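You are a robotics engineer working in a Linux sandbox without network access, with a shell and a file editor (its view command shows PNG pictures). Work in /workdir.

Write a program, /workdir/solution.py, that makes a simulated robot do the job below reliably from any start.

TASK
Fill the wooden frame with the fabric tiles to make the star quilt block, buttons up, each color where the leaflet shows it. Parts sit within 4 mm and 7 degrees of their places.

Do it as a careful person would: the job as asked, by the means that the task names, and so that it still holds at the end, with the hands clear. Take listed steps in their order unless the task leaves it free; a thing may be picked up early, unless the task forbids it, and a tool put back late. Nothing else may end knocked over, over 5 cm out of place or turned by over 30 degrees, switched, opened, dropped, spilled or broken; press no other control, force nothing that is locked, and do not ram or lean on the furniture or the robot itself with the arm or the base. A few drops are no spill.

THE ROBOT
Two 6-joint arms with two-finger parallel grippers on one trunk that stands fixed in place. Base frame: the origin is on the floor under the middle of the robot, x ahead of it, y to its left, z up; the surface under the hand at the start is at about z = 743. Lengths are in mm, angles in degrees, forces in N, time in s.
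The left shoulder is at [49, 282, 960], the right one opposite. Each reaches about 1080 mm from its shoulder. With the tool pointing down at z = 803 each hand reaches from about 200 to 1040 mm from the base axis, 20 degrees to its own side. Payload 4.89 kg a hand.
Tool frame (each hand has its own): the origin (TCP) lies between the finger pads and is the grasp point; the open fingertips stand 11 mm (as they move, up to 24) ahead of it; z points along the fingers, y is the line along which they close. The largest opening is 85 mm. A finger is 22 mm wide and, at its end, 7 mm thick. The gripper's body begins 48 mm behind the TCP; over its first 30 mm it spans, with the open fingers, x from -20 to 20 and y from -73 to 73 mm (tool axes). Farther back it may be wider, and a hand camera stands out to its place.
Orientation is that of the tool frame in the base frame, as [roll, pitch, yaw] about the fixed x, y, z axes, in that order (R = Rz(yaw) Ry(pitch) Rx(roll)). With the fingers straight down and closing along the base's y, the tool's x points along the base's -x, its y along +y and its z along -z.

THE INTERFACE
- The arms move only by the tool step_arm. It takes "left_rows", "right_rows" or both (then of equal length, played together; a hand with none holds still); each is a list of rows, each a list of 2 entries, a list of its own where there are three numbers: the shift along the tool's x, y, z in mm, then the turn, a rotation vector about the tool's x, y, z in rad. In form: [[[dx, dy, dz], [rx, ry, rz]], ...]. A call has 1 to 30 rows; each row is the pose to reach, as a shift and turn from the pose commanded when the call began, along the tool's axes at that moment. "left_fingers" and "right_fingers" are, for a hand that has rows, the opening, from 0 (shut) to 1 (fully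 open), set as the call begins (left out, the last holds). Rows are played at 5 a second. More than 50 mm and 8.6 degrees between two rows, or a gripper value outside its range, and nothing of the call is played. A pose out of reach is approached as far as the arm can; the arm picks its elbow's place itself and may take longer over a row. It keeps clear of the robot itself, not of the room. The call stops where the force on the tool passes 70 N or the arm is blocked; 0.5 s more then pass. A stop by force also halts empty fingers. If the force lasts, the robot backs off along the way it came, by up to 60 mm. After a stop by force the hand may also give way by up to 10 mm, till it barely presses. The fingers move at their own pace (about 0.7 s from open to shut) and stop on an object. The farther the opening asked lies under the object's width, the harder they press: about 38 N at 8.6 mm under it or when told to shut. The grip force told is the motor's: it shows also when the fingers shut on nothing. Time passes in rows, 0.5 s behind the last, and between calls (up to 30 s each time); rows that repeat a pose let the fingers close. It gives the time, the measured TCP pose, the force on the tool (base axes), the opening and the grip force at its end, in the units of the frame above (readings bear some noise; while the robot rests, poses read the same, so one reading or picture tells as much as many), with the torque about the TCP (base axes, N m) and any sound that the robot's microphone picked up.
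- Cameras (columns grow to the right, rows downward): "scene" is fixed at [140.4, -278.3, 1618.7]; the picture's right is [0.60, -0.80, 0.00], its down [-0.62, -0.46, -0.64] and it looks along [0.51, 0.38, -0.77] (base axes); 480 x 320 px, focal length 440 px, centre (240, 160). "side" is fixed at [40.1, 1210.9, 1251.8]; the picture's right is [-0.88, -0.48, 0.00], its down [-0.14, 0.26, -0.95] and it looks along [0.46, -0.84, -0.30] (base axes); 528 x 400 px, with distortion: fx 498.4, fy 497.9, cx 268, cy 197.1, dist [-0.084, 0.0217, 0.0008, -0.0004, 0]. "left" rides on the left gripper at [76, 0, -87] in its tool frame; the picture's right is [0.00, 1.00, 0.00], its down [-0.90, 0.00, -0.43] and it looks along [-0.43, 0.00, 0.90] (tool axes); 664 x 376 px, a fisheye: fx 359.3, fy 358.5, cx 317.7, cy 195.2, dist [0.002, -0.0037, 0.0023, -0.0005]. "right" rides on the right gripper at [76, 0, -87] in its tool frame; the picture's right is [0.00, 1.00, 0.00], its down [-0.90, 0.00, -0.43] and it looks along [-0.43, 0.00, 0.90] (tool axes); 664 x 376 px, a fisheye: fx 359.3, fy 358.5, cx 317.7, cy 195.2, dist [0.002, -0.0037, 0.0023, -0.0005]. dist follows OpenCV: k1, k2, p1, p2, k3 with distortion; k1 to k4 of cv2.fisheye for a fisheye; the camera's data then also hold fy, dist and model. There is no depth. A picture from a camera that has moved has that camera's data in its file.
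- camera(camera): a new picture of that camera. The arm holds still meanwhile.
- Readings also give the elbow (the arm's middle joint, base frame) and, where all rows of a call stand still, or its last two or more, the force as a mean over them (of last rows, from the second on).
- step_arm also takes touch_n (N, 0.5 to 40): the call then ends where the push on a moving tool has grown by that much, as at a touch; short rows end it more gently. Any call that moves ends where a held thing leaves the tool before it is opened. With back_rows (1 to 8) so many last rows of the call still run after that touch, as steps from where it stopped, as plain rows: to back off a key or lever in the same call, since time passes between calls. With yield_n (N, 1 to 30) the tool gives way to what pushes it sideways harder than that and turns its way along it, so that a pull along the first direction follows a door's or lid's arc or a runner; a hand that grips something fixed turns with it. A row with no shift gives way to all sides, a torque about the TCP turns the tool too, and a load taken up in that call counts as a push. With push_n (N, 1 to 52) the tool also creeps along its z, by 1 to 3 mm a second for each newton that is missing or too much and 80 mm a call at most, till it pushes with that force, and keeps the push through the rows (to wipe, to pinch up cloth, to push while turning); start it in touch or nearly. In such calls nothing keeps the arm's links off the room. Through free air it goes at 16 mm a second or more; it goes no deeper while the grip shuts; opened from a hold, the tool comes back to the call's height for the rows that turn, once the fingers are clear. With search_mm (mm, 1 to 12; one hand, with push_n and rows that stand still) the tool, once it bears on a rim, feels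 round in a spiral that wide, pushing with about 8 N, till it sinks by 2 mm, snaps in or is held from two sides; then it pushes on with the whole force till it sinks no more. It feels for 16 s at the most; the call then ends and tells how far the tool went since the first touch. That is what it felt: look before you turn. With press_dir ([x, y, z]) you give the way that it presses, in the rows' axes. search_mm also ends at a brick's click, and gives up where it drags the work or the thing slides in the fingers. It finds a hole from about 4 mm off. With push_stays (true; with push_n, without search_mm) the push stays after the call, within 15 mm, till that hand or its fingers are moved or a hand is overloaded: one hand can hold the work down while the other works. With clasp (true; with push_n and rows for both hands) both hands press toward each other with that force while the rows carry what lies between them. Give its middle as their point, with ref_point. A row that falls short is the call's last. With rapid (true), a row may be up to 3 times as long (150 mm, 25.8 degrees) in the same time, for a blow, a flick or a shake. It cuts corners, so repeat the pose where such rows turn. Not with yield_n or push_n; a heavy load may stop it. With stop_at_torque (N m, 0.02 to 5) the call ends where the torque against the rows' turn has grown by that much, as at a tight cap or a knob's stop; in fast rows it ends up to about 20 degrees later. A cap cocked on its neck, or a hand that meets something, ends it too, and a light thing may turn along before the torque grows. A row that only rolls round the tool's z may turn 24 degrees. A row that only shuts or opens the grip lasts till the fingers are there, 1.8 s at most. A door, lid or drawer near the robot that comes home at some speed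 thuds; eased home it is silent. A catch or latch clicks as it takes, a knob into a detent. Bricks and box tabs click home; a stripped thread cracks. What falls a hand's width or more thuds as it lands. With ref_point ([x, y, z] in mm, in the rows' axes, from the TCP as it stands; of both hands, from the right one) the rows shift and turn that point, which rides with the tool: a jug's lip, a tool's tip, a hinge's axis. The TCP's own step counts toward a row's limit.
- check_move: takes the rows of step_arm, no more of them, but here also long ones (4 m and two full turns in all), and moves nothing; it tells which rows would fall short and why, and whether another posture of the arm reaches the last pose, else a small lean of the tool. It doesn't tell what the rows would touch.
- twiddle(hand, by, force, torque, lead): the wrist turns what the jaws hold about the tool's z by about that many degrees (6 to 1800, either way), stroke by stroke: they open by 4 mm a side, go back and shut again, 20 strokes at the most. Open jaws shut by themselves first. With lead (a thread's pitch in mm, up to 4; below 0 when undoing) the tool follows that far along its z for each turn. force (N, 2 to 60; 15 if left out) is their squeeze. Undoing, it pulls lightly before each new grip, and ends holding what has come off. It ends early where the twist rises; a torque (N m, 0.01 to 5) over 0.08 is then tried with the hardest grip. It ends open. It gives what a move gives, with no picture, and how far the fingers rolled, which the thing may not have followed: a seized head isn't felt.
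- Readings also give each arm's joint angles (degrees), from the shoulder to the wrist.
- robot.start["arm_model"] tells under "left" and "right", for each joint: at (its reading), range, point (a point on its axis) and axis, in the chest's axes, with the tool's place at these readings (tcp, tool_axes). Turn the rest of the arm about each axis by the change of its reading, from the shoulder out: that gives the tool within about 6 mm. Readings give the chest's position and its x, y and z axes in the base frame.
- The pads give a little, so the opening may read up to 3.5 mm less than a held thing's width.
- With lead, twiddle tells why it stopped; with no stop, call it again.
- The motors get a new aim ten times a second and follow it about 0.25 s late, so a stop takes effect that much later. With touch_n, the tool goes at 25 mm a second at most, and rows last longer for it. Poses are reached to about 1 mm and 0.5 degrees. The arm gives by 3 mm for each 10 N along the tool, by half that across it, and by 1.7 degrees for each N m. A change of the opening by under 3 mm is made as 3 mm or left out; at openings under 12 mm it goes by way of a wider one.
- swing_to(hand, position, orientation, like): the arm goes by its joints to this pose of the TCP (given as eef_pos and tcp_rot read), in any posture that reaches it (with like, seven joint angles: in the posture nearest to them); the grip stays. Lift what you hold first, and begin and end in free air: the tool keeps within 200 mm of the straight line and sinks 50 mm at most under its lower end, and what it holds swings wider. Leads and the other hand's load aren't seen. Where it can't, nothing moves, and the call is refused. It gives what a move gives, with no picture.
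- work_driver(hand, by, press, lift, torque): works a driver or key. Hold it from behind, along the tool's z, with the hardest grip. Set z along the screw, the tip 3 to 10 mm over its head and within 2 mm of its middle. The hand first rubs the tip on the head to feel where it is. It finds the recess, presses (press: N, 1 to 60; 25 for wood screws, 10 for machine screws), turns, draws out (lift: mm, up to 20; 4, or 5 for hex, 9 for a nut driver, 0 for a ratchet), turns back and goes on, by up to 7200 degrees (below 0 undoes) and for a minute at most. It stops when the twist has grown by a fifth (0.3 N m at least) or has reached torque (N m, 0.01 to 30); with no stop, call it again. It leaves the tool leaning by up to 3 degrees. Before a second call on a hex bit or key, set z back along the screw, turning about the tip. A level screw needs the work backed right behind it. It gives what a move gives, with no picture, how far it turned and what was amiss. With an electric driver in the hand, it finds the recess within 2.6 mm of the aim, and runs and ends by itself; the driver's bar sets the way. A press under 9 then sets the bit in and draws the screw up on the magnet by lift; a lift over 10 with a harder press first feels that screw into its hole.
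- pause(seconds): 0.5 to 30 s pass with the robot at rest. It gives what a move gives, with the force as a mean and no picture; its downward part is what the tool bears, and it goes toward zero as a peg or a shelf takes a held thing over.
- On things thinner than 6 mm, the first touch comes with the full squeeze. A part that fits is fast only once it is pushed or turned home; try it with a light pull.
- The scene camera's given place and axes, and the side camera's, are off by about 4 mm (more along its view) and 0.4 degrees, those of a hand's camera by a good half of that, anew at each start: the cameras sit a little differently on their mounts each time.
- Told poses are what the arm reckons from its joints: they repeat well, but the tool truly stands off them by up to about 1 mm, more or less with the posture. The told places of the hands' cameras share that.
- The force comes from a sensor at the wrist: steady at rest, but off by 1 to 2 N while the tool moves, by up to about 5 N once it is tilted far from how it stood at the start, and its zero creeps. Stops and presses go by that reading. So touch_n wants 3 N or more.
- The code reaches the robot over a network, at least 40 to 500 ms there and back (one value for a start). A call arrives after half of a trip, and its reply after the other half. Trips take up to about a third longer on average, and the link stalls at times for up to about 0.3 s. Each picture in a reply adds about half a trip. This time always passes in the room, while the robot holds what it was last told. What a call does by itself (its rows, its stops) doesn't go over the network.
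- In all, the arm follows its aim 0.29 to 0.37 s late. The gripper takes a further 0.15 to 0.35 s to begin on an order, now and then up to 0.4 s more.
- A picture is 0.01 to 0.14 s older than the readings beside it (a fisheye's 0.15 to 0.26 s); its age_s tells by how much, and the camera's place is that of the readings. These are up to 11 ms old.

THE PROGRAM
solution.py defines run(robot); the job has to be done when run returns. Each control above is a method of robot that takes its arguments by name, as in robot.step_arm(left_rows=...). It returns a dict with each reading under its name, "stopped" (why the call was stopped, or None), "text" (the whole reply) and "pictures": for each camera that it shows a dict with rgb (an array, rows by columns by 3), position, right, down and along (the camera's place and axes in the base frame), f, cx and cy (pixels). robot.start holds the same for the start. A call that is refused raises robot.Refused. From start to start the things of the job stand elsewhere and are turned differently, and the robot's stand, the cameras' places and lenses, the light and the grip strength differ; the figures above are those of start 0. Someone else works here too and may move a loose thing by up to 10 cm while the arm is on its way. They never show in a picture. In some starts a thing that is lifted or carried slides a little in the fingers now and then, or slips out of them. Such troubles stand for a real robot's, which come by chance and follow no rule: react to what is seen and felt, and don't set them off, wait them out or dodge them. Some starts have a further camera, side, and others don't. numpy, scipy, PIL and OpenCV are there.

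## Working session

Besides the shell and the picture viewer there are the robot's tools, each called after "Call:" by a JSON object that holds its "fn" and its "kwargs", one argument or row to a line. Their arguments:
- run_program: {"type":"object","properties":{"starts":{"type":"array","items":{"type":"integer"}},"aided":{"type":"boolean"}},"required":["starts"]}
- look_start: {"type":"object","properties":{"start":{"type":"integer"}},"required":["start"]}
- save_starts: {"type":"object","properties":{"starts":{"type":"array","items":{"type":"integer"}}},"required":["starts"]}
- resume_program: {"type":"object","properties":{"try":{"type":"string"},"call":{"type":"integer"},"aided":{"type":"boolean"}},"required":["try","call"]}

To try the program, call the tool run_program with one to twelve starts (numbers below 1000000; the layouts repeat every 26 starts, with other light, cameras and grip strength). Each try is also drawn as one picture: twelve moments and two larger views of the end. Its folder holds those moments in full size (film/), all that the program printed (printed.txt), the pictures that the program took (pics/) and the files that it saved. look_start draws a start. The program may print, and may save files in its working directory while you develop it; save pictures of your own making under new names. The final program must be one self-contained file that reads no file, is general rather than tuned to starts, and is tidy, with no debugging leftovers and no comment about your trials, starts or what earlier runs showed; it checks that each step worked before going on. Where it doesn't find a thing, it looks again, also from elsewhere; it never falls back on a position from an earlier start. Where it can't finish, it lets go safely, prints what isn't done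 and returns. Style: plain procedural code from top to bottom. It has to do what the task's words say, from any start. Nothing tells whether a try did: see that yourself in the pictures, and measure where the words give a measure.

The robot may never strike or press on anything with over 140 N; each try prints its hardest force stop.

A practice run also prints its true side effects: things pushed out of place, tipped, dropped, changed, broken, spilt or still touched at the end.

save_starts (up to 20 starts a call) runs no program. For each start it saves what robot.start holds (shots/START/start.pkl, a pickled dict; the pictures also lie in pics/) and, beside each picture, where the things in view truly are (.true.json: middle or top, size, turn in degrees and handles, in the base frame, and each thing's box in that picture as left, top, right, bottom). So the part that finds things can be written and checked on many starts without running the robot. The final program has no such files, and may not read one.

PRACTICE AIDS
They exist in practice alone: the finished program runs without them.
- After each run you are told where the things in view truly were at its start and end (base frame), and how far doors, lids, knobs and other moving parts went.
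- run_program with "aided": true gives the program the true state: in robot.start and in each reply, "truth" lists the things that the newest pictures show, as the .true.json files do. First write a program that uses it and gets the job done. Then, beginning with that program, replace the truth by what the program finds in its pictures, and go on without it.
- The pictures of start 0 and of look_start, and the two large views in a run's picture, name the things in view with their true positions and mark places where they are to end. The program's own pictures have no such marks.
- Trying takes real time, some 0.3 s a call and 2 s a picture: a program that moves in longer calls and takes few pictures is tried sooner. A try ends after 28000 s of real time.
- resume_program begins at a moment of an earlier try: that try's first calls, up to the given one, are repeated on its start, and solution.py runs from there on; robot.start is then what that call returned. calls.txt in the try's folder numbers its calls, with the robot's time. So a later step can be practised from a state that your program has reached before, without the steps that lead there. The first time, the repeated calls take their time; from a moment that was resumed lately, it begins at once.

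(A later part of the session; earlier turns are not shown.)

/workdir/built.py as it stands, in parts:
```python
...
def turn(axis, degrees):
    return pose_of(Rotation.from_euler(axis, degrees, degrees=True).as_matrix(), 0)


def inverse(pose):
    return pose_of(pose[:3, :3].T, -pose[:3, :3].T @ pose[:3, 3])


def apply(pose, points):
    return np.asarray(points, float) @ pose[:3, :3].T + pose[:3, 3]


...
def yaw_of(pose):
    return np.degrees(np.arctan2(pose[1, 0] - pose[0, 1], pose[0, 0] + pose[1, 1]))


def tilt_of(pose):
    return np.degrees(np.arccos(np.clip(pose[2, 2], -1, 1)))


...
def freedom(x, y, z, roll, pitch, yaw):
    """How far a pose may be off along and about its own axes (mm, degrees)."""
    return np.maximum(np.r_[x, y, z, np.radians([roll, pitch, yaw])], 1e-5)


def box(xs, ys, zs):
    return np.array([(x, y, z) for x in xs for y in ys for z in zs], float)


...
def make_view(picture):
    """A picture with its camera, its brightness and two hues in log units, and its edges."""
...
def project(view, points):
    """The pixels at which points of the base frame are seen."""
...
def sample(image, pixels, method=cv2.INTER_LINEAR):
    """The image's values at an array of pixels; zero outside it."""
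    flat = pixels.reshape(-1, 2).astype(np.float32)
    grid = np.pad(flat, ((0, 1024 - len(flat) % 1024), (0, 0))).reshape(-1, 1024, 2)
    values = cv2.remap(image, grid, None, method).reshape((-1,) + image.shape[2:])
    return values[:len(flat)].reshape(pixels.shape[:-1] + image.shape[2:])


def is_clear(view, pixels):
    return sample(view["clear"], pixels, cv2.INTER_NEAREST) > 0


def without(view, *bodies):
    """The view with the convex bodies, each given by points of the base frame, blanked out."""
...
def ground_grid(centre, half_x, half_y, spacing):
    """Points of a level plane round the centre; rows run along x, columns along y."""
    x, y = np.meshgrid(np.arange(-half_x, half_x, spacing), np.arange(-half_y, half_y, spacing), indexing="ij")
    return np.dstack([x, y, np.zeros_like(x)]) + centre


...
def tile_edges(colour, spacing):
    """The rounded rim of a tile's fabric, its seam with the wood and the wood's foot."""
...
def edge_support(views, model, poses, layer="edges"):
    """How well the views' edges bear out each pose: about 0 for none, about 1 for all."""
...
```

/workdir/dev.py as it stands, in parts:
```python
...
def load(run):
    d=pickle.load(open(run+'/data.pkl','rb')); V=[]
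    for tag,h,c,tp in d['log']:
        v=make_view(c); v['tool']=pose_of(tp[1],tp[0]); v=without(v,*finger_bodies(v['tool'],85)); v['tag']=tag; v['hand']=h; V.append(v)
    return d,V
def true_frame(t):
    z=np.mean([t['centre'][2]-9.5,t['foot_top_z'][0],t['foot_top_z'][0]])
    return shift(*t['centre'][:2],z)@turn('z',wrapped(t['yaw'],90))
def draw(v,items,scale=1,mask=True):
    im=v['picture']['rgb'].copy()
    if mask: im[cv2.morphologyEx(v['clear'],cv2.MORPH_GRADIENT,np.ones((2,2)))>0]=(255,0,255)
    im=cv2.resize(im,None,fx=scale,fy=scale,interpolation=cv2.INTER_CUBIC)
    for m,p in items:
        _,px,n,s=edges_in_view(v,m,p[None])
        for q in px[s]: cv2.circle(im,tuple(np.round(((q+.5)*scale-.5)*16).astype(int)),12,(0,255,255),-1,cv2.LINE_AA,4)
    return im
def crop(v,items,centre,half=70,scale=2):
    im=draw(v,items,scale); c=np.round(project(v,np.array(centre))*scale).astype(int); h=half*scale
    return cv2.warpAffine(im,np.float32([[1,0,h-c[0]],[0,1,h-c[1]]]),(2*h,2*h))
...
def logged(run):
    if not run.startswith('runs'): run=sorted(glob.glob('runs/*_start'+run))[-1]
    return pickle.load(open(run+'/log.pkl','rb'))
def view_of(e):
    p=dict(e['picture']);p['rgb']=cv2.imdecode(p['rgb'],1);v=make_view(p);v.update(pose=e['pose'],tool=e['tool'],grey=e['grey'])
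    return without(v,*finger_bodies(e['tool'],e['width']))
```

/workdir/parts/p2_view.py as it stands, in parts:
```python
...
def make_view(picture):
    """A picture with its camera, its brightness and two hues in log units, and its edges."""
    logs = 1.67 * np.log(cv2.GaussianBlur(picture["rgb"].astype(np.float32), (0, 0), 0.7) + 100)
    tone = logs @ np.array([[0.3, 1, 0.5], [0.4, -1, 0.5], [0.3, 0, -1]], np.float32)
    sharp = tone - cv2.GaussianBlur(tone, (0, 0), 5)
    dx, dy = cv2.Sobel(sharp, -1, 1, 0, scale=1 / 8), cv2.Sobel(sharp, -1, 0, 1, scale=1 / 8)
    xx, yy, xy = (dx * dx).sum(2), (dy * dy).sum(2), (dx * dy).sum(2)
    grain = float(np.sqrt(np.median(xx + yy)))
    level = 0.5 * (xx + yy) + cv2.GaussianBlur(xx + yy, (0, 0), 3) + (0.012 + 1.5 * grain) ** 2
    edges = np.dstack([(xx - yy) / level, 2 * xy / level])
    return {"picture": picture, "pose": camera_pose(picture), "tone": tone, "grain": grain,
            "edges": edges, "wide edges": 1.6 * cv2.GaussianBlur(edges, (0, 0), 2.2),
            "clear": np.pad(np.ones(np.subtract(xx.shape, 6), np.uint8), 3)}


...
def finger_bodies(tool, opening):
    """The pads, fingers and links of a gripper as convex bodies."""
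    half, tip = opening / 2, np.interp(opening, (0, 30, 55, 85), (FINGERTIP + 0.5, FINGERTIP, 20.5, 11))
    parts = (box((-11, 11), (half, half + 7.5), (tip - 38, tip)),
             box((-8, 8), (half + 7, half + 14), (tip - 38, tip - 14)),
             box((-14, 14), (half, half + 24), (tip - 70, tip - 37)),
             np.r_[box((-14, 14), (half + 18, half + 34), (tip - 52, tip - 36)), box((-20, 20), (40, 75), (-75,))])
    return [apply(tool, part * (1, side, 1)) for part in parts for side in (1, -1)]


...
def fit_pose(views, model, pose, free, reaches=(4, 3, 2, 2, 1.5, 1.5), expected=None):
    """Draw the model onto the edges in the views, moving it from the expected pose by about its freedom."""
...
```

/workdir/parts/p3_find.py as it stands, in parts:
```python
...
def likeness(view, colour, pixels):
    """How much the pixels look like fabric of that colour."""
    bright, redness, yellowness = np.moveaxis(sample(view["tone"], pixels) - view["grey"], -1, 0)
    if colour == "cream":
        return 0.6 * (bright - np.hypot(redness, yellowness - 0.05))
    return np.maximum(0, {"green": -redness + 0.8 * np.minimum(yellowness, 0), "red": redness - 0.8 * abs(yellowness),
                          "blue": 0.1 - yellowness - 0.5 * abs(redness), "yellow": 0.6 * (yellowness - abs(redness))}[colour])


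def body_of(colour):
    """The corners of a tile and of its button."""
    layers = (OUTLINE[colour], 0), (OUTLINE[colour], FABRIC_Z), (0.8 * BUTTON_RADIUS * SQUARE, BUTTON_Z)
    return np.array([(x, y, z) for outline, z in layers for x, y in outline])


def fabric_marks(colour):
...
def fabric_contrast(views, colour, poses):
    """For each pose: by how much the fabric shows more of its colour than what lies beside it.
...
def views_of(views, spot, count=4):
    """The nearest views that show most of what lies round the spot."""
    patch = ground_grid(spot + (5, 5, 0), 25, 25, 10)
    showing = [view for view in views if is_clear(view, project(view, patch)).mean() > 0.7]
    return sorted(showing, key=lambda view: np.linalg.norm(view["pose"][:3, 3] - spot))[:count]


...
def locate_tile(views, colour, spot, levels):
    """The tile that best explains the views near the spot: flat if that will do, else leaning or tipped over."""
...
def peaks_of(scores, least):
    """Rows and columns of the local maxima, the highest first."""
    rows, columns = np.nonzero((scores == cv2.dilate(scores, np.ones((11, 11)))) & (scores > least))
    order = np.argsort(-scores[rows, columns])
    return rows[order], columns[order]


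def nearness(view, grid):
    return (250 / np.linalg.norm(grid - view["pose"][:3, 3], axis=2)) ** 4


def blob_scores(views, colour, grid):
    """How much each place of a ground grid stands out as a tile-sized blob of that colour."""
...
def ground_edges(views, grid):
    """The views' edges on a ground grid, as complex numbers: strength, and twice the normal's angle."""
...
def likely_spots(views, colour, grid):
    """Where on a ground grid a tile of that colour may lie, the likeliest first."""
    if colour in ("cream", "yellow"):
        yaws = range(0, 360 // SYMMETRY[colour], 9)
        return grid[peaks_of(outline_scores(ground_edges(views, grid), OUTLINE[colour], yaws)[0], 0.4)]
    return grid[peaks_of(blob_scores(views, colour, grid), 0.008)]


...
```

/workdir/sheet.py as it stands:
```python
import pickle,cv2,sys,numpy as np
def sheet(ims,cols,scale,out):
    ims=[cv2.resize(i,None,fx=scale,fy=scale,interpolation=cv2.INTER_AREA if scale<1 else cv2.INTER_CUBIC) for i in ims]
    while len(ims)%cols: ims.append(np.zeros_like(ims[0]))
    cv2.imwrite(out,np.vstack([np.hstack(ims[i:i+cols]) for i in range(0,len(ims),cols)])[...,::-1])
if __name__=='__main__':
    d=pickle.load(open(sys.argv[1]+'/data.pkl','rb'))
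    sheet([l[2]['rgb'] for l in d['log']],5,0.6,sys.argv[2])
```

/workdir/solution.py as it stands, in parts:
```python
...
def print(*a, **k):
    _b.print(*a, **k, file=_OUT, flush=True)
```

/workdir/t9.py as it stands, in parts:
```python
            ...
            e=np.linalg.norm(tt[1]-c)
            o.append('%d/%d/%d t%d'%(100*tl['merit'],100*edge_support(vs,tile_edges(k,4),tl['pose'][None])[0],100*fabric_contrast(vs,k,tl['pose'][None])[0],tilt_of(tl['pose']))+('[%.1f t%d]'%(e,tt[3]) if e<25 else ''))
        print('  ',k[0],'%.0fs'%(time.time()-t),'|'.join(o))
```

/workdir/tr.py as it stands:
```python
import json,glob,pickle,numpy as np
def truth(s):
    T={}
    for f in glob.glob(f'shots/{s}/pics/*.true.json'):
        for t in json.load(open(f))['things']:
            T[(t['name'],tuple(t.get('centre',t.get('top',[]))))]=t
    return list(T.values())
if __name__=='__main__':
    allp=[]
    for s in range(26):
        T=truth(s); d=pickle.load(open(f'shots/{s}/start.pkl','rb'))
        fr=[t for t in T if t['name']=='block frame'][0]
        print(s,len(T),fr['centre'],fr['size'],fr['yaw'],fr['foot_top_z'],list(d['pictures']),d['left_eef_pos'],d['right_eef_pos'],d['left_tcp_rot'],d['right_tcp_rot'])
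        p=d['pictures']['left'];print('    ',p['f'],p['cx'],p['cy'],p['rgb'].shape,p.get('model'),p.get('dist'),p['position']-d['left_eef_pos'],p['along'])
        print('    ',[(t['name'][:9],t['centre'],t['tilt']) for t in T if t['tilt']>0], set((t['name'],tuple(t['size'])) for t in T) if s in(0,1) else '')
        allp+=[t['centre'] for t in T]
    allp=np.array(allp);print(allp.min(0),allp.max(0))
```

View /workdir/v/a.png

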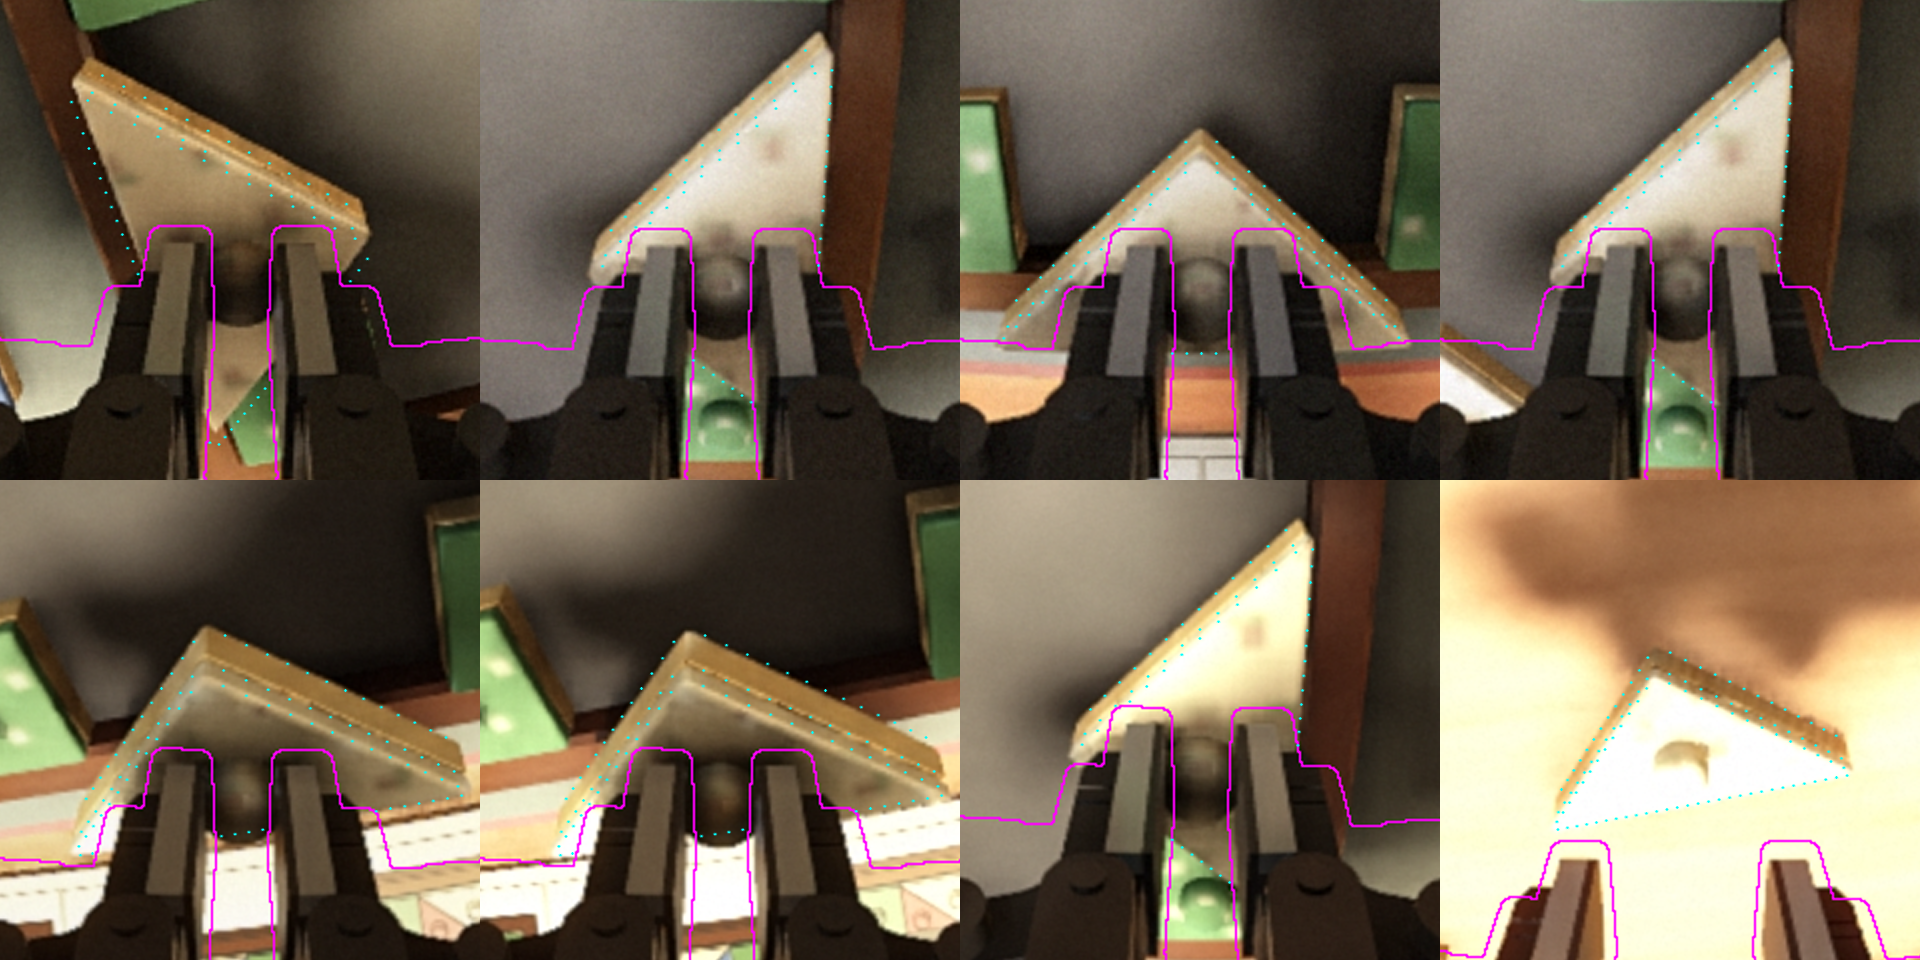

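```bash
cd /workdir && grep "found blue\|^[0-9]* blue\|shift" runs/006_start28/trace.txt | sed 's/#[0-9]* *//g' | cut -c1-110; tail -19 runs/006_start26/trace.txt; cat > t16.py <<'E'
from dev import *
D=logged(sys.argv[1]);L=D['log'];I=eval(sys.argv[2]);ims=[]
for i in I:
    e=L[i];v=view_of(e);l=e['loc'];it=[]
    if 'grip' in l and 'tile' not in l: it.append((tile_edges(l['colour'],3),e['tool']@inverse(l['grip'])))
    it+=[(tile_edges(t['colour'],5),t['pose']) for t in L[min(max(I)+1,len(L)-1) if len(sys.argv)>5 else i]['loose']]
    im=draw(v,it,mask=False);cv2.putText(im,'%d %s %d'%(i,e['hand'][0],e['clock']),(5,25),0,.8,(0,0,255),2);ims.append(im)
sheet(ims,int(sys.argv[3]),float(sys.argv[4]),'v/a.png')
E
python t16.py 28 "range(10,22)" 4 .7 1
```

```text
  found blue [  29. -250.    0.] 0 0.84
  found blue [-39. 221.   0.] 0 0.8
  found blue [  30. -165.   -0.] 0 0.78
  found blue [204. -30.  20.] 137 0.62
  found blue [-190.  287.   -5.] 6 0.58
  found blue [-187.  290.   -1.] 29 0.57
  found blue [ 190. -199.   -1.] 43 0.55
  found blue [ 165. -100.   -7.] 49 0.52
  found blue [-202.  168.  -10.] 0 0.47
869 blue right 1.2 [  30. -165.   -0.] 0 to [-32. -58.] lean 9
893 blue right 3.7 [  29. -250.    0.] 0 to [-58.  32.] lean 9
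920 blue left 3.9 [-40. 222.   0.] 0 to [32. 58.] lean 9
954 blue None inf [203. -28.  21.] 137 to [ 58. -32.] lean 180
  found blue [ 115. -179.   -2.] 4 0.65
  found blue [205. -86.  24.] 152 0.61
  found blue [202. -25.  25.] 150 0.59
  found blue [ 70. -17.  10.] 6 0.56
  found blue [171. 132.  27.] 143 0.54
  found blue [ 132. -125.   10.] 37 0.48
966 blue None inf [205. -86.  24.] 152 to [ 58. -32.] lean 180
  shift blue None inf [569.         -22.         747.68459714]
  found blue [ 118. -202.   -1.] 19 0.64
  found blue [210. -14.  18.] 142 0.55
  found blue [205. -70.  28.] 164 0.46
  found blue [ 194. -196.    0.] 59 0.45
  found blue [-33. -53.   7.] 8 0.83
  found blue [187. 198.   3.] 41 0.61
  found blue [ 194. -196.   -0.] 61 0.6
  found blue [-280.   -4.   -3.] 7 0.6
  found blue [-11.  79.  12.] 2 0.56
  found blue [-281.   20.   -5.] 4 0.56
  found blue [207. -76.  23.] 150 0.49
1038 blue left 10.3 [187. 198.   3.] 41 to [ 58. -32.] lean 18
  found blue [32. 59. 16.] 58 0.96
  found blue [ 56. 293.  -3.] 8 0.6
  found blue [195. 198.  -0.] 61 0.53
  found blue [163.  90.  -3.] 44 0.51
  found blue [36. 46.  0.] 14 0.63
  found blue [-4. 74. 13.] 16 0.6
  found blue [166.  99.  -7.] 51 0.56
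  found blue [194. 200.  -1.] 57 0.54
  found blue [205.   5.  13.] 79 0.51
  found blue [-8. 43. 22.] 116 0.5
1074 blue None inf [36. 46.  0.] 14 to [ 58. -32.] lean 180
  found blue [180.  51.  11.] 42 0.66
  found blue [163. 191.   3.] 27 0.59
  found blue [99.  2. 23.] 124 0.56
  found blue [161.  88.  -3.] 42 0.53
  found blue [161.   8.  -4.] 44 0.52
  found blue [-13.  79.   8.] 0 0.48
1087 blue None inf [180.  51.  11.] 42 to [ 58. -32.] lean 180
  found blue [157.  27.   1.] 40 0.58
  found blue [202. -25.  29.] 164 0.57
  found blue [185. 145.  19.] 137 0.54
  found blue [169.  95. -10.] 40 0.53
  found blue [195. 199.  -1.] 62 0.52
  found blue [ 98. -23.  29.] 125 0.46
  found blue [-32. -58.   8.] 0 0.86
  found blue [183. 199.   6.] 36 0.62
  found blue [-12.  78.  13.] 4 0.59
  found blue [-283.   21.   -7.] 9 0.55
  found blue [ 214. -100.   10.] 85 0.52
  found blue [ 185. -191.    4.] 49 0.48
  found blue [139. 286.   3.] 8 0.43
1150 blue left 9.8 [183. 199.   6.] 36 to [ 58. -32.] lean 18
  found blue [164.  98.  -4.] 45 0.56
  found blue [192. 157.  14.] 130 0.55
  found blue [196. 197.  -0.] 60 0.52
  found blue [ 64. 296.   4.] 63 0.48
  found blue [128. 365. -16.] 6 0.44
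  found blue [203. -32.  30.] 174 0.61
  found blue [-7. 73. 11.] 18 0.61
  found blue [190. 200.  -2.] 37 0.6
  found blue [165.  98.  -5.] 49 0.55
  found blue [-3. 46. 26.] 114 0.52
  found blue [126. 360. -12.] 7 0.44
1187 blue None inf [203. -32.  30.] 174 to [ 58. -32.] lean 180
  found blue [ 113. -175.    0.] 0 0.61
  found blue [203. -30.  25.] 151 0.58
  found blue [214. -88.  18.] 151 0.54
  found blue [ 114. -188.   -0.] 0 0.54
  found blue [163. 112.  -6.] 33 0.49
  found blue [ 121. -118.   23.] 39 0.46
  found blue [199. -23.  26.] 141 0.65
  found blue [ 113. -171.   -0.] 19 0.63
  found blue [  95. -188.   -3.] 27 0.6
  found blue [  94. -185.    1.] 27 0.6
  found blue [ 271. -226.   15.] 91 0.55
  found blue [ 195. -198.   -1.] 63 0.55
1216 blue None inf [199. -23.  26.] 141 to [ 58. -32.] lean 180
  found blue [ 65. -18.  23.] 0 0.73
  found blue [89. 23. 48.] 42 0.7
  found blue [ 100. -163.    4.] 37 0.61
  found blue [203. -26.  24.] 148 0.57
  found blue [ 193. -130.   25.] 178 0.5
  found blue [ 126. -122.   19.] 38 0.45
1228 blue left 7.7 [ 65. -18.  23.] 0 to [ 58. -32.] lean 18
  found blue [ 110. -171.    2.] 13 0.62
  found blue [ 101. -169.    1.] 41 0.6
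  found blue [198.  57.   9.] 138 0.6
  found blue [161. -13.  -5.] 40 0.6
  found blue [ 193. -143.   17.] 140 0.52
  found blue [201.  22.  15.] 169 0.47
1246 blue None inf [198.  57.   9.] 138 to [ 58. -32.] lean 180
  found blue [204. -28.  23.] 147 0.6
  found blue [192.  47.  16.] 143 0.56
  found blue [194. 198.  -1.] 60 0.54
  found blue [161. 114.  -3.] 37 0.5
  found blue [194. 206.  -8.] 42 0.5
  found blue [ 76. -36.   5.] 5 0.42
  found blue [-31. -58.   8.] 0 0.91
  found blue [ 104. -173.   -3.] 42 0.64
  found blue [204. -84.  28.] 163 0.62
  found blue [203. -24.  22.] 137 0.61
  found blue [195. 199.  -1.] 62 0.55
1269 blue None inf [204. -84.  28.] 163 to [ 58. -32.] lean 180
  found blue [ 116. -202.   -0.] 10 0.62
  found blue [ 122. -174.  -11.] 11 0.59
  found blue [203. -12.  23.] 141 0.48
  found blue [204. -72.  23.] 142 0.46
  found blue [ 195. -196.    1.] 63 0.43
  found blue [ 286. -213.    2.] 92 0.35
  found blue [-35. -49.  16.] 37 0.65
  found blue [ 7. 51. 11.] 27 0.55
  found blue [201. -16.  31.] 161 0.51
  found blue [ 193. -196.    0.] 56 0.48
  found blue [204. -75.  27.] 150 0.47
  found blue [-43. 115.  35.] 84 0.44
  #121  #122  #123  frame [-0.32 -0.02 -0.03] 1.01
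  sits green [ 0.9 -0.1 -0.5] 0.87 0.26 0.23
  sits cream [ 0.6 -0.9 -0. ] 1.0 0.3 0.52
  sits red [-0.2  1.2 -0.1] 0.86 0.47 0.42
  sits blue [ 0.1 -0.2  0. ] 0.77 0.45 0.37
  sits green [0.6 0.4 0.1] 0.77 0.24 0.23
  sits cream [ 0.1 -1.4 -0.1] 1.02 0.28 0.64
  sits red [-1.  -0.3  0.3] 0.7 0.53 0.44
  sits blue [-0.  -0.2 -0.2] 0.79 0.47 0.39
  sits green [ 0.2 -0.7 -0. ] 0.92 0.25 0.26
  sits cream [-0.5 -1.   0. ] 1.04 -0.03 0.67
  sits red [ 0.4 -0.4  0.2] 0.69 0.53 0.49
  sits blue [0.4 0.1 0.3] 0.82 0.47 0.44
  sits green [ 0.8 -0.5 -0.1] 0.89 0.25 0.25
  sits cream [-0.3 -0.6 -0. ] 1.05 0.31 0.52
  sits red [-0.4  0.9 -0. ] 0.74 0.44 0.43
  sits blue [ 0.7  0.5 -0. ] 0.91 0.47 0.43
  sits yellow [0.4 0.3 0.2] 1.0 0.3 0.26
cpu 29
```

View /workdir/v/a.png

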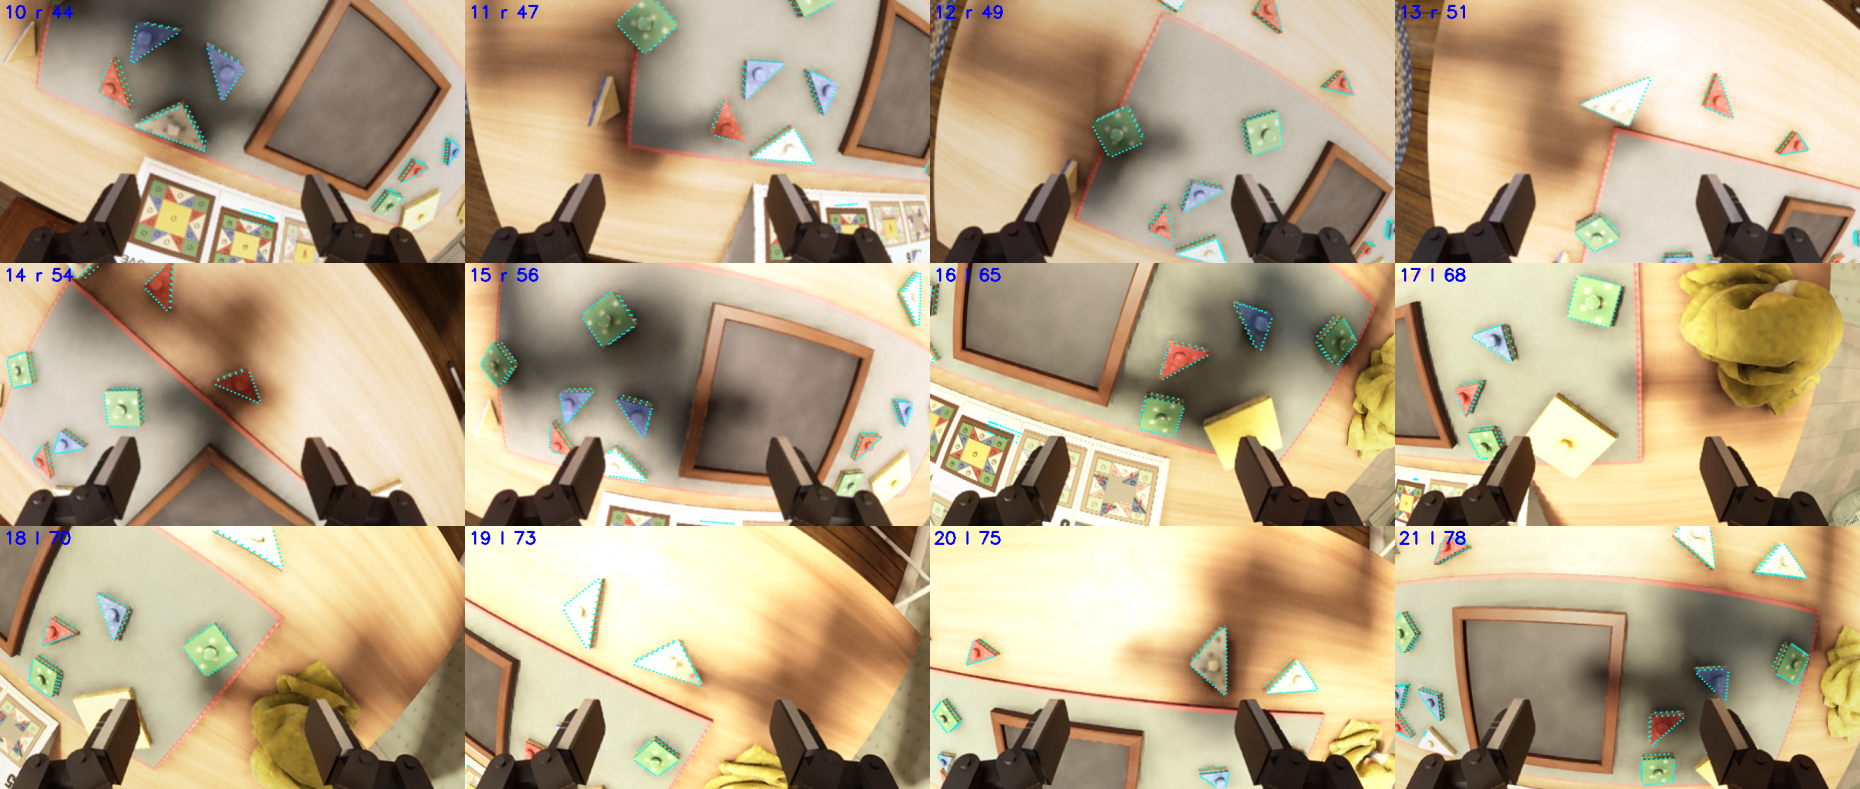

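```bash
cd /workdir && grep "found yellow" runs/006_start28/trace.txt | head -8; cat > t17.py <<'E'
from dev import *
from tr import truth
ims=[]
for s in range(26):
    d=pickle.load(open(f'shots/{s}/start.pkl','rb'));F=true_frame([t for t in truth(s) if t['name']=='block frame'][0])
    g=apply(F,ground_grid(np.array([100,-370,5.]),110,100,1));o=[]
    for n in('scene','right'):
        v=make_view(d['pictures'][n]);o.append(sample(v['picture']['rgb'],project(v,g),cv2.INTER_CUBIC)[::-1,::-1])
    im=np.hstack(o).copy();cv2.putText(im,str(s),(5,20),0,.7,(0,0,255),2);ims.append(im)
sheet(ims,5,.9,'v/a.png')
E
python t17.py
```

```text
  found yellow [ 95. 284.   2.] 1 0.58
  found yellow [  57. -220.    6.] 13 0.18
  found yellow [ 94. 286.   3.] 0 0.66
  found yellow [-1.  2. 10.] 3 0.34
  found yellow [ 96. 286.   0.] 0 0.74
```

View /workdir/v/a.png

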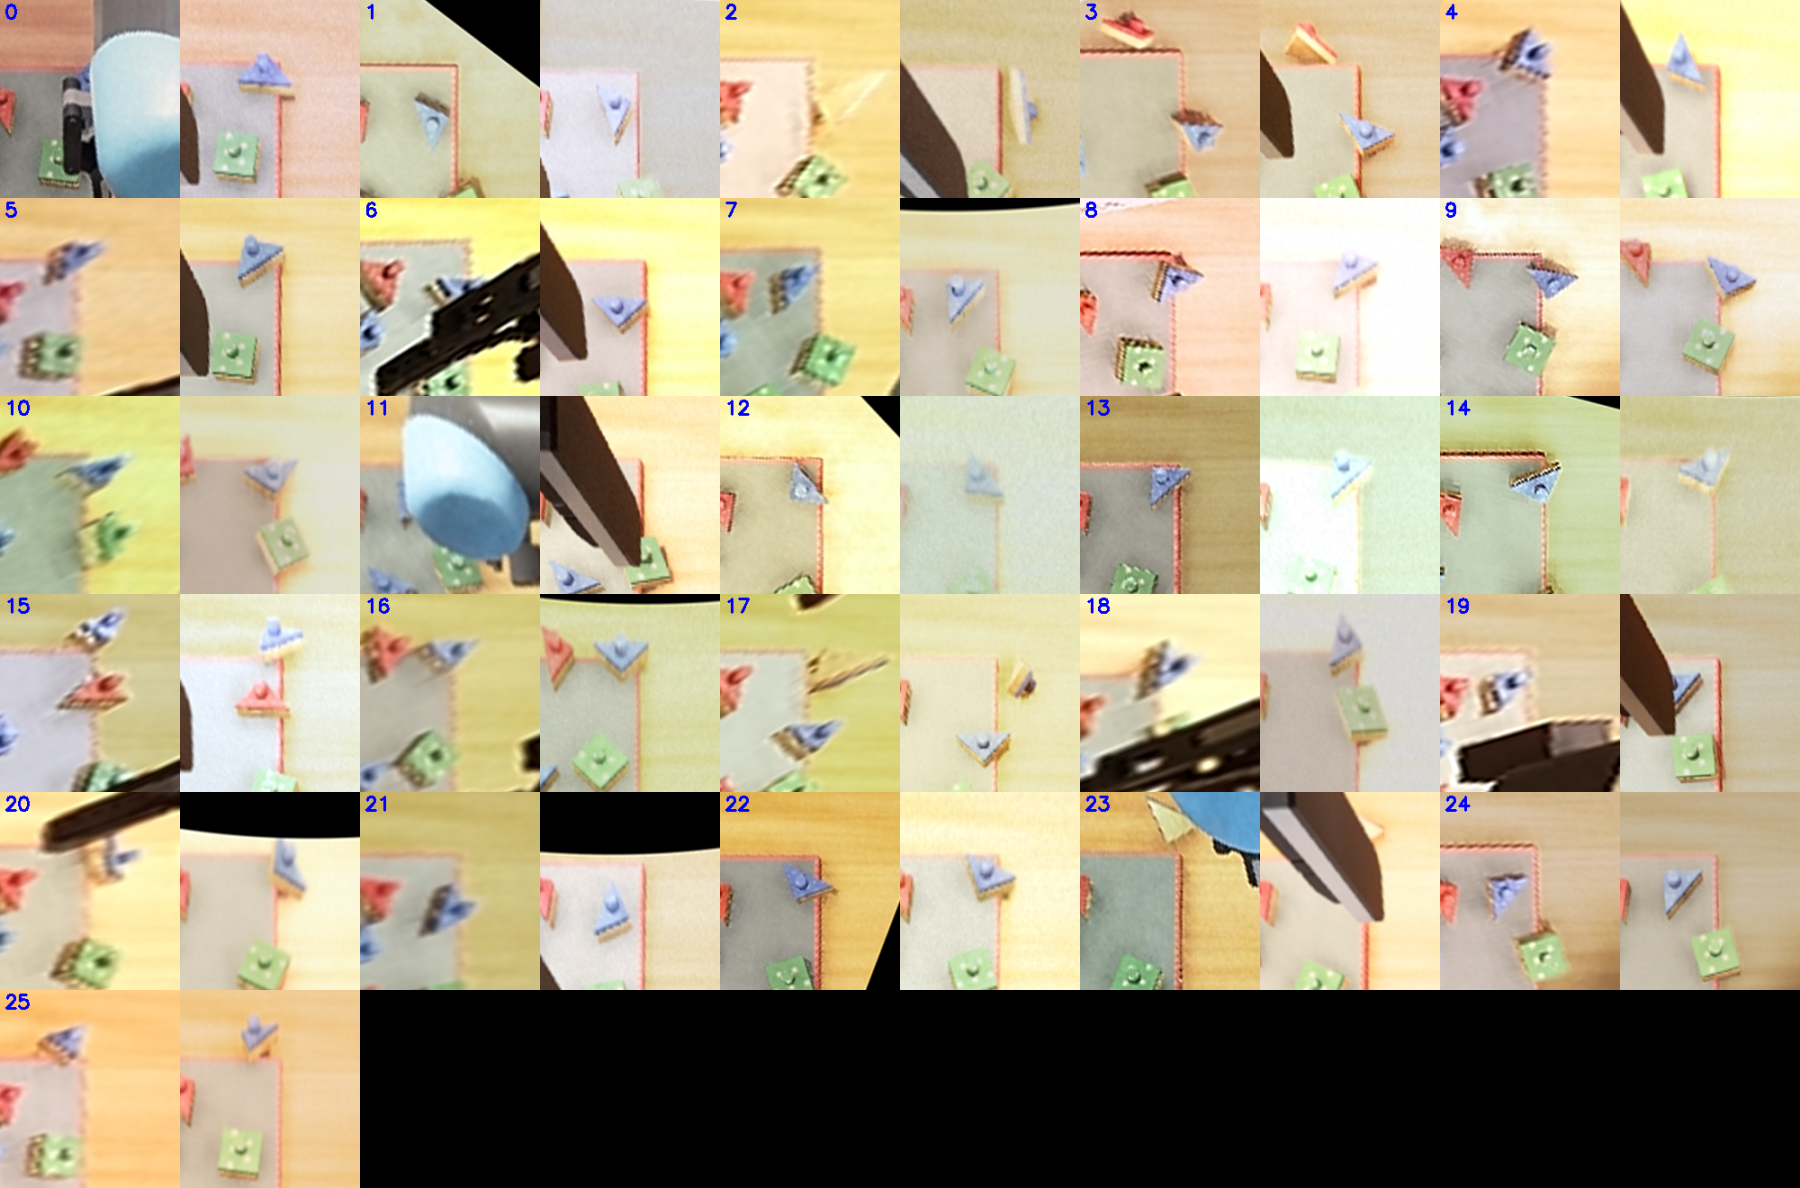

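```bash
cd /workdir && python - <<'E'
s=open('parts/p3_find.py').read()
a=s.index('    if colour == "cream":\n        return 0.6');b=s.index('def body_of')
s=s[:a]+'''    if colour == "cream":
        return 0.6 * (bright - np.hypot(redness, yellowness - 0.05))
    if colour == "green":
        return np.maximum(0, -redness + 0.8 * np.minimum(yellowness, 0))
    if colour == "red":
        return np.maximum(0, redness - 0.8 * abs(yellowness))
    if colour == "blue":
        return np.maximum(-0.03, -1.5 * yellowness - 0.5 * abs(redness))
    return np.maximum(0, yellowness - abs(redness))


'''+s[b:]
s=s.replace('peaks_of(blob_scores(views, colour, grid), 0.008)','peaks_of(blob_scores(views, colour, grid), 0.001)')
open('parts/p3_find.py','w').write(s)
E
cat > t18.py <<'E'
from dev import *
D=logged(sys.argv[1]);L=D['log'];I=[i for i,e in enumerate(L) if 'survey' in e['who']][:12];V=[view_of(L[i]) for i in I];F=L[I[0]]['frame'];LF=L[I[0]]['leaflet']
paper=apply(LF,box(np.linspace(0,300,7),np.linspace(-250,250,11),(0,)))
V=[without(v,paper) for v in V];k=sys.argv[2]
grid=ground_grid(F[:3,3]+[-40,0,10.],300,480,3);sc=blob_scores(V,k,grid);pk=peaks_of(sc,.001);ims=[]
for s,b in list(zip(grid[pk],sc[pk]))[:12]:
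    vs=views_of(V,s)
    if not vs: print(apply(inverse(F),s).round(),'noview');continue
    tl=locate_tile(vs,k,s,[F[2,3],F[2,3]-10])
    print(apply(inverse(F),s).round(),'%.3f'%b,len(vs),'%d/%d/%d t%d'%(100*tl['merit'],100*edge_support(vs,tile_edges(k,4),tl['pose'][None])[0],100*fabric_contrast(vs,k,tl['pose'][None])[0],tilt_of(tl['pose'])))
    ims+=[crop(v,[(tile_edges(k,4),tl['pose'])],s,50,2) for v in (vs*2)[:2]]
sheet(ims,8,1,'v/a.png')
E
python t18.py 28 blue
```

```text
[  27. -163.   10.] 0.130 4 81/72/46 t4
[  29. -253.   10.] 0.128 4 88/82/48 t3
[-40. 225.  10.] 0.123 4 84/76/47 t1
[-208.  299.   10.] 0.048 3 56/50/19 t34
[-188.  280.   10.] 0.045 3 59/57/17 t14
[-181. -369.   10.] 0.025 1 78/90/13 t4
[-189.  186.   10.] 0.022 4 53/61/8 t0
[-204.  163.   10.] 0.021 3 46/53/7 t2
[-268.  113.   10.] 0.017 3 10/1/7 t111
[ 120. -203.   10.] 0.017 3 52/62/7 t5
[-222.  182.   10.] 0.017 3 48/59/5 t2
[144. 286.  10.] 0.016 1 36/45/3 t9
```

```bash
cd /workdir && python - <<'E'
s=open('parts/p3_find.py').read()
s=s.replace('''    """How much the pixels look like fabric of that colour."""
    bright, redness, yellowness = np.moveaxis(sample(view["tone"], pixels) - view["grey"], -1, 0)
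''','''    """How much the pixels look like fabric of that colour. Burnt-out pixels have lost the camera's colour cast."""
    tone = sample(view["tone"], pixels)
    cast = np.clip((9.78 - tone[..., :1]) / 0.2, (1, 0, 0), 1) * view["grey"]
    bright, redness, yellowness = np.moveaxis(tone - cast, -1, 0)
''').replace('np.maximum(-0.03, -1.5','np.maximum(0, -1.5')
open('parts/p3_find.py','w').write(s)
E
python t18.py 28 blue; cat > t19.py <<'E'
from dev import *
D=logged('28');L=D['log'];I=[i for i,e in enumerate(L) if 'survey' in e['who']][:12];V=[view_of(L[i]) for i in I];F=L[I[0]]['frame']
s=apply(F,(85,-410,5));ims=[crop(v,[],s,50,4) for v in views_of(V,s)];print(V[0]['grey'])
grid=ground_grid(F[:3,3]+[-40,0,5.],300,480,3)
tot=0;cnt=1e-3
for v in V:
    E=ground_edges([v],grid);w=gaussian_filter(is_clear(v,project(v,grid)).astype(float),4)**4*nearness(v,grid)
    E=E*abs(E)
    tot=tot+w*(gaussian_filter(abs(E),4)-abs(gaussian_filter(E,4)));cnt=cnt+w
c=tot/cnt;im=cv2.cvtColor(np.clip(c[::-1,::-1]*2500,0,255).astype(np.uint8),cv2.COLOR_GRAY2RGB)
cv2.imwrite('v/a.png',np.hstack(ims+[cv2.resize(im,None,fx=2,fy=2)])[...,::-1])
E
python t19.py
```

```text
[  27. -163.   10.] 0.128 4 81/72/45 t4
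[  29. -253.   10.] 0.127 4 87/81/47 t1
[-43. 225.  10.] 0.124 4 83/76/43 t1
[  90. -418.   10.] 0.012 3 75/75/21 t110
[  65. -409.   10.] 0.011 4 62/57/21 t111
[ 117. -361.   10.] 0.009 4 30/41/1 t2
[  65. -201.   10.] 0.008 4 27/18/12 t170
[80. 79. 10.] 0.007 4 44/63/0 t134
[-128. -332.   10.] 0.006 3 29/39/1 t74
[ -49. -359.   10.] 0.006 4 22/34/-1 t49
[-128.  202.   10.] 0.005 4 25/33/1 t5
[-129. -172.   10.] 0.005 4 25/34/0 t88
[9.19 0.06 0.15]
```

View /workdir/v/a.png

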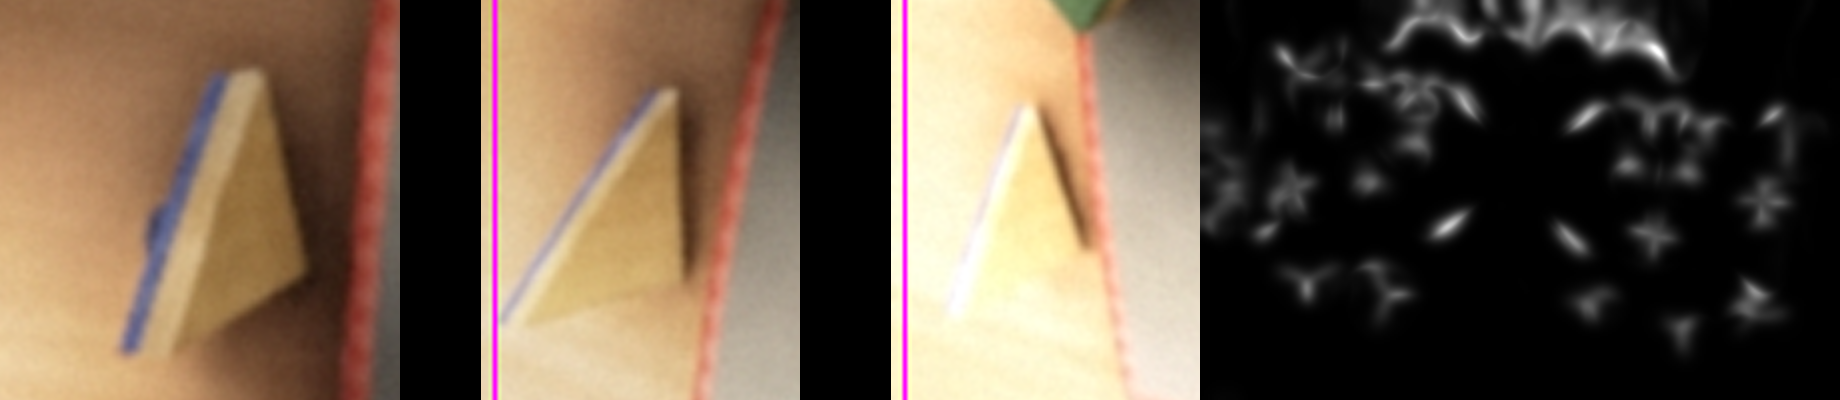

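```bash
cd /workdir && cat > t20.py <<'E'
from dev import *
from tr import truth
ims=[]
for s in (0,3,5,9,12,13,22,24):
    d=pickle.load(open(f'shots/{s}/start.pkl','rb'));F=true_frame([t for t in truth(s) if t['name']=='block frame'][0])
    v=make_view(d['pictures']['side']);im=cv2.resize(v['picture']['rgb'],None,fx=2,fy=2)
    for y in(430,520):
      for z in range(0,201,50):
        q=(project(v,apply(F,(-20,y,z)))*2).astype(int);cv2.circle(im,tuple(q),3,(255,0,0) if y<500 else (0,0,255),-1)
    q=project(v,apply(F,(-20,480,60)))*2;ims.append(cv2.warpAffine(im,np.float32([[1,0,220-q[0]],[0,1,200-q[1]]]),(440,360)))
sheet(ims,4,1,'v/a.png')
E
python t20.py
```

```text
(no output)
```

View /workdir/v/a.png

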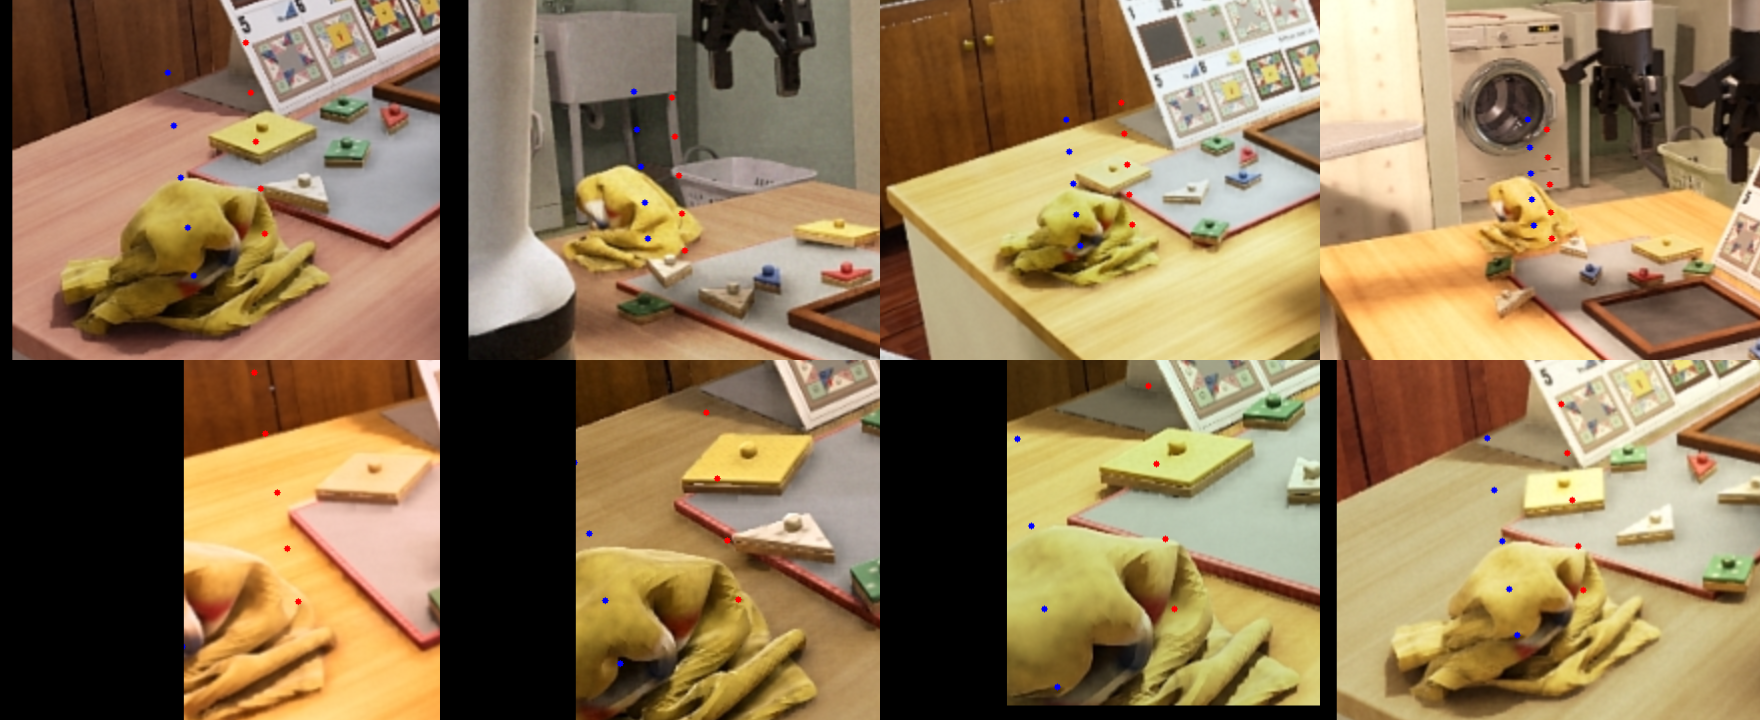

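```bash
cd /workdir && python - <<'E'
s=open('parts/p2_view.py').read()
a=s.index('    parts = (box((-11, 11)');b=s.index('    return [apply(tool, part')
s=s[:a]+'''    parts = (box((-11, 11), (half, half + 7.5), (tip - 38, tip - 1)),
             box((-7, 7), (half + 7, half + 14), (tip - 38, tip - 15)),
             box((-13, 13), (half, half + 24), (tip - 70, tip - 42)),
             np.r_[box((-13, 13), (half + 18, half + 30), (tip - 55, tip - 42)), box((-20, 20), (40, 70), (-75,))])
'''+s[b:]
open('parts/p2_view.py','w').write(s)
E
cat > t21.py <<'E'
from dev import *
ims=[]
for r in sys.argv[1:]:
  L=logged(r)['log'];o=[]
  for i,e in enumerate(L):
    if e['who'][0]!='set_in' or L[i-1]['who'][0]!='pick_up': continue
    v=view_of(e);l=e['loc'];k=l['colour'];ex=e['tool']@inverse(l['grip']);m=tile_edges(k,2.5)
    P=np.array([ex@turn('z',a) for a in range(-44,45,2)]);p=P[edge_support([v],m,P,'wide edges').argmax()]
    p=fit_pose([v],m,p,freedom(1.5,1.5,.1,.15,.15,5),(6,4,3,2,2,2))
    d=(inverse(e['tool'])@p)[:3,3]-(inverse(e['tool'])@ex)[:3,3]
    o.append('%d%s(%.1f %.1f %.0f)%.2f'%(i,k[0],d[0],d[1],yaw_of(inverse(ex)@p),edge_support([v],m,p[None])[0]))
  print(r,' '.join(o))
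L=logged('26')['log'];sheet([draw(view_of(L[i]),[])[150:] for i in(12,64,65)],3,1,'v/a.png')
E
python t21.py 26 28 48
```

```text
26 23g(-0.1 0.1 0)0.98 30g(-0.6 -0.0 1)0.97 36g(-0.6 -0.1 1)0.95 39g(0.2 -0.1 -4)0.98 42c(1.4 -0.2 -2)0.51 50c(0.3 -0.1 1)0.65 56c(1.6 0.1 -0)0.65 65c(0.6 -0.0 0)0.58 74c(0.6 -0.0 0)0.58 80c(0.3 0.5 -3)0.50 89c(0.7 0.1 0)0.70 92c(0.7 -0.1 0)0.72 95r(0.3 -0.0 1)0.91 98r(0.6 0.4 0)0.86 101r(1.3 -0.1 -0)0.99 104r(0.0 -0.1 0)1.07 107b(0.1 0.0 -1)0.99 110b(-0.1 -0.1 -0)0.84 113b(0.5 0.0 0)0.94 116b(-0.0 -0.3 0)0.85 119y(1.4 0.1 0)0.81
28 23g(0.3 -0.1 0)1.02 30g(1.1 0.1 1)0.96 33g(-0.6 0.1 0)0.92 36g(1.0 0.3 0)0.82 42c(0.4 -0.1 -0)0.77 48c(0.6 -0.0 -1)0.52 58c(0.5 -0.4 -1)0.41 64c(0.1 -0.0 -0)0.56 70c(0.5 -0.0 -1)0.51 76c(-0.6 0.1 -1)0.51 82c(0.1 -0.1 -0)0.55 88c(-0.1 -0.1 -0)0.59 94c(0.4 -0.0 -0)0.59 100c(0.4 0.0 -0)0.53 106c(0.2 0.1 -1)0.53 112c(0.7 0.1 -0)0.53 118c(0.5 0.0 -0)0.54 124r(0.2 0.1 -0)0.95 130r(0.3 0.1 1)0.93 133r(0.0 0.1 0)0.90 136r(-0.4 -0.1 0)0.86 140b(0.3 -0.0 -0)0.87 143b(-0.0 -0.2 -0)0.84 146b(-0.1 0.4 3)0.83 229y(0.4 0.2 0)0.67
48 23g(-0.1 0.1 -0)1.04 26g(0.8 -0.0 1)1.01 29g(0.5 0.1 0)0.97 35g(0.4 -0.2 1)1.01 38c(0.5 0.1 -0)0.67 41c(2.3 -0.5 -0)0.78 44c(1.3 0.1 0)0.74 50c(0.1 0.1 2)0.59 53r(0.7 0.3 -0)0.95 56r(0.8 0.2 -0)0.99 59r(0.6 0.2 0)0.87 65r(0.4 0.4 -21)0.88 69b(1.3 -0.1 -1)0.82 75b(-0.1 0.0 0)1.07 81b(1.1 0.1 -1)0.82 89b(0.7 0.1 0)0.88 92y(0.9 0.0 0)0.94
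```

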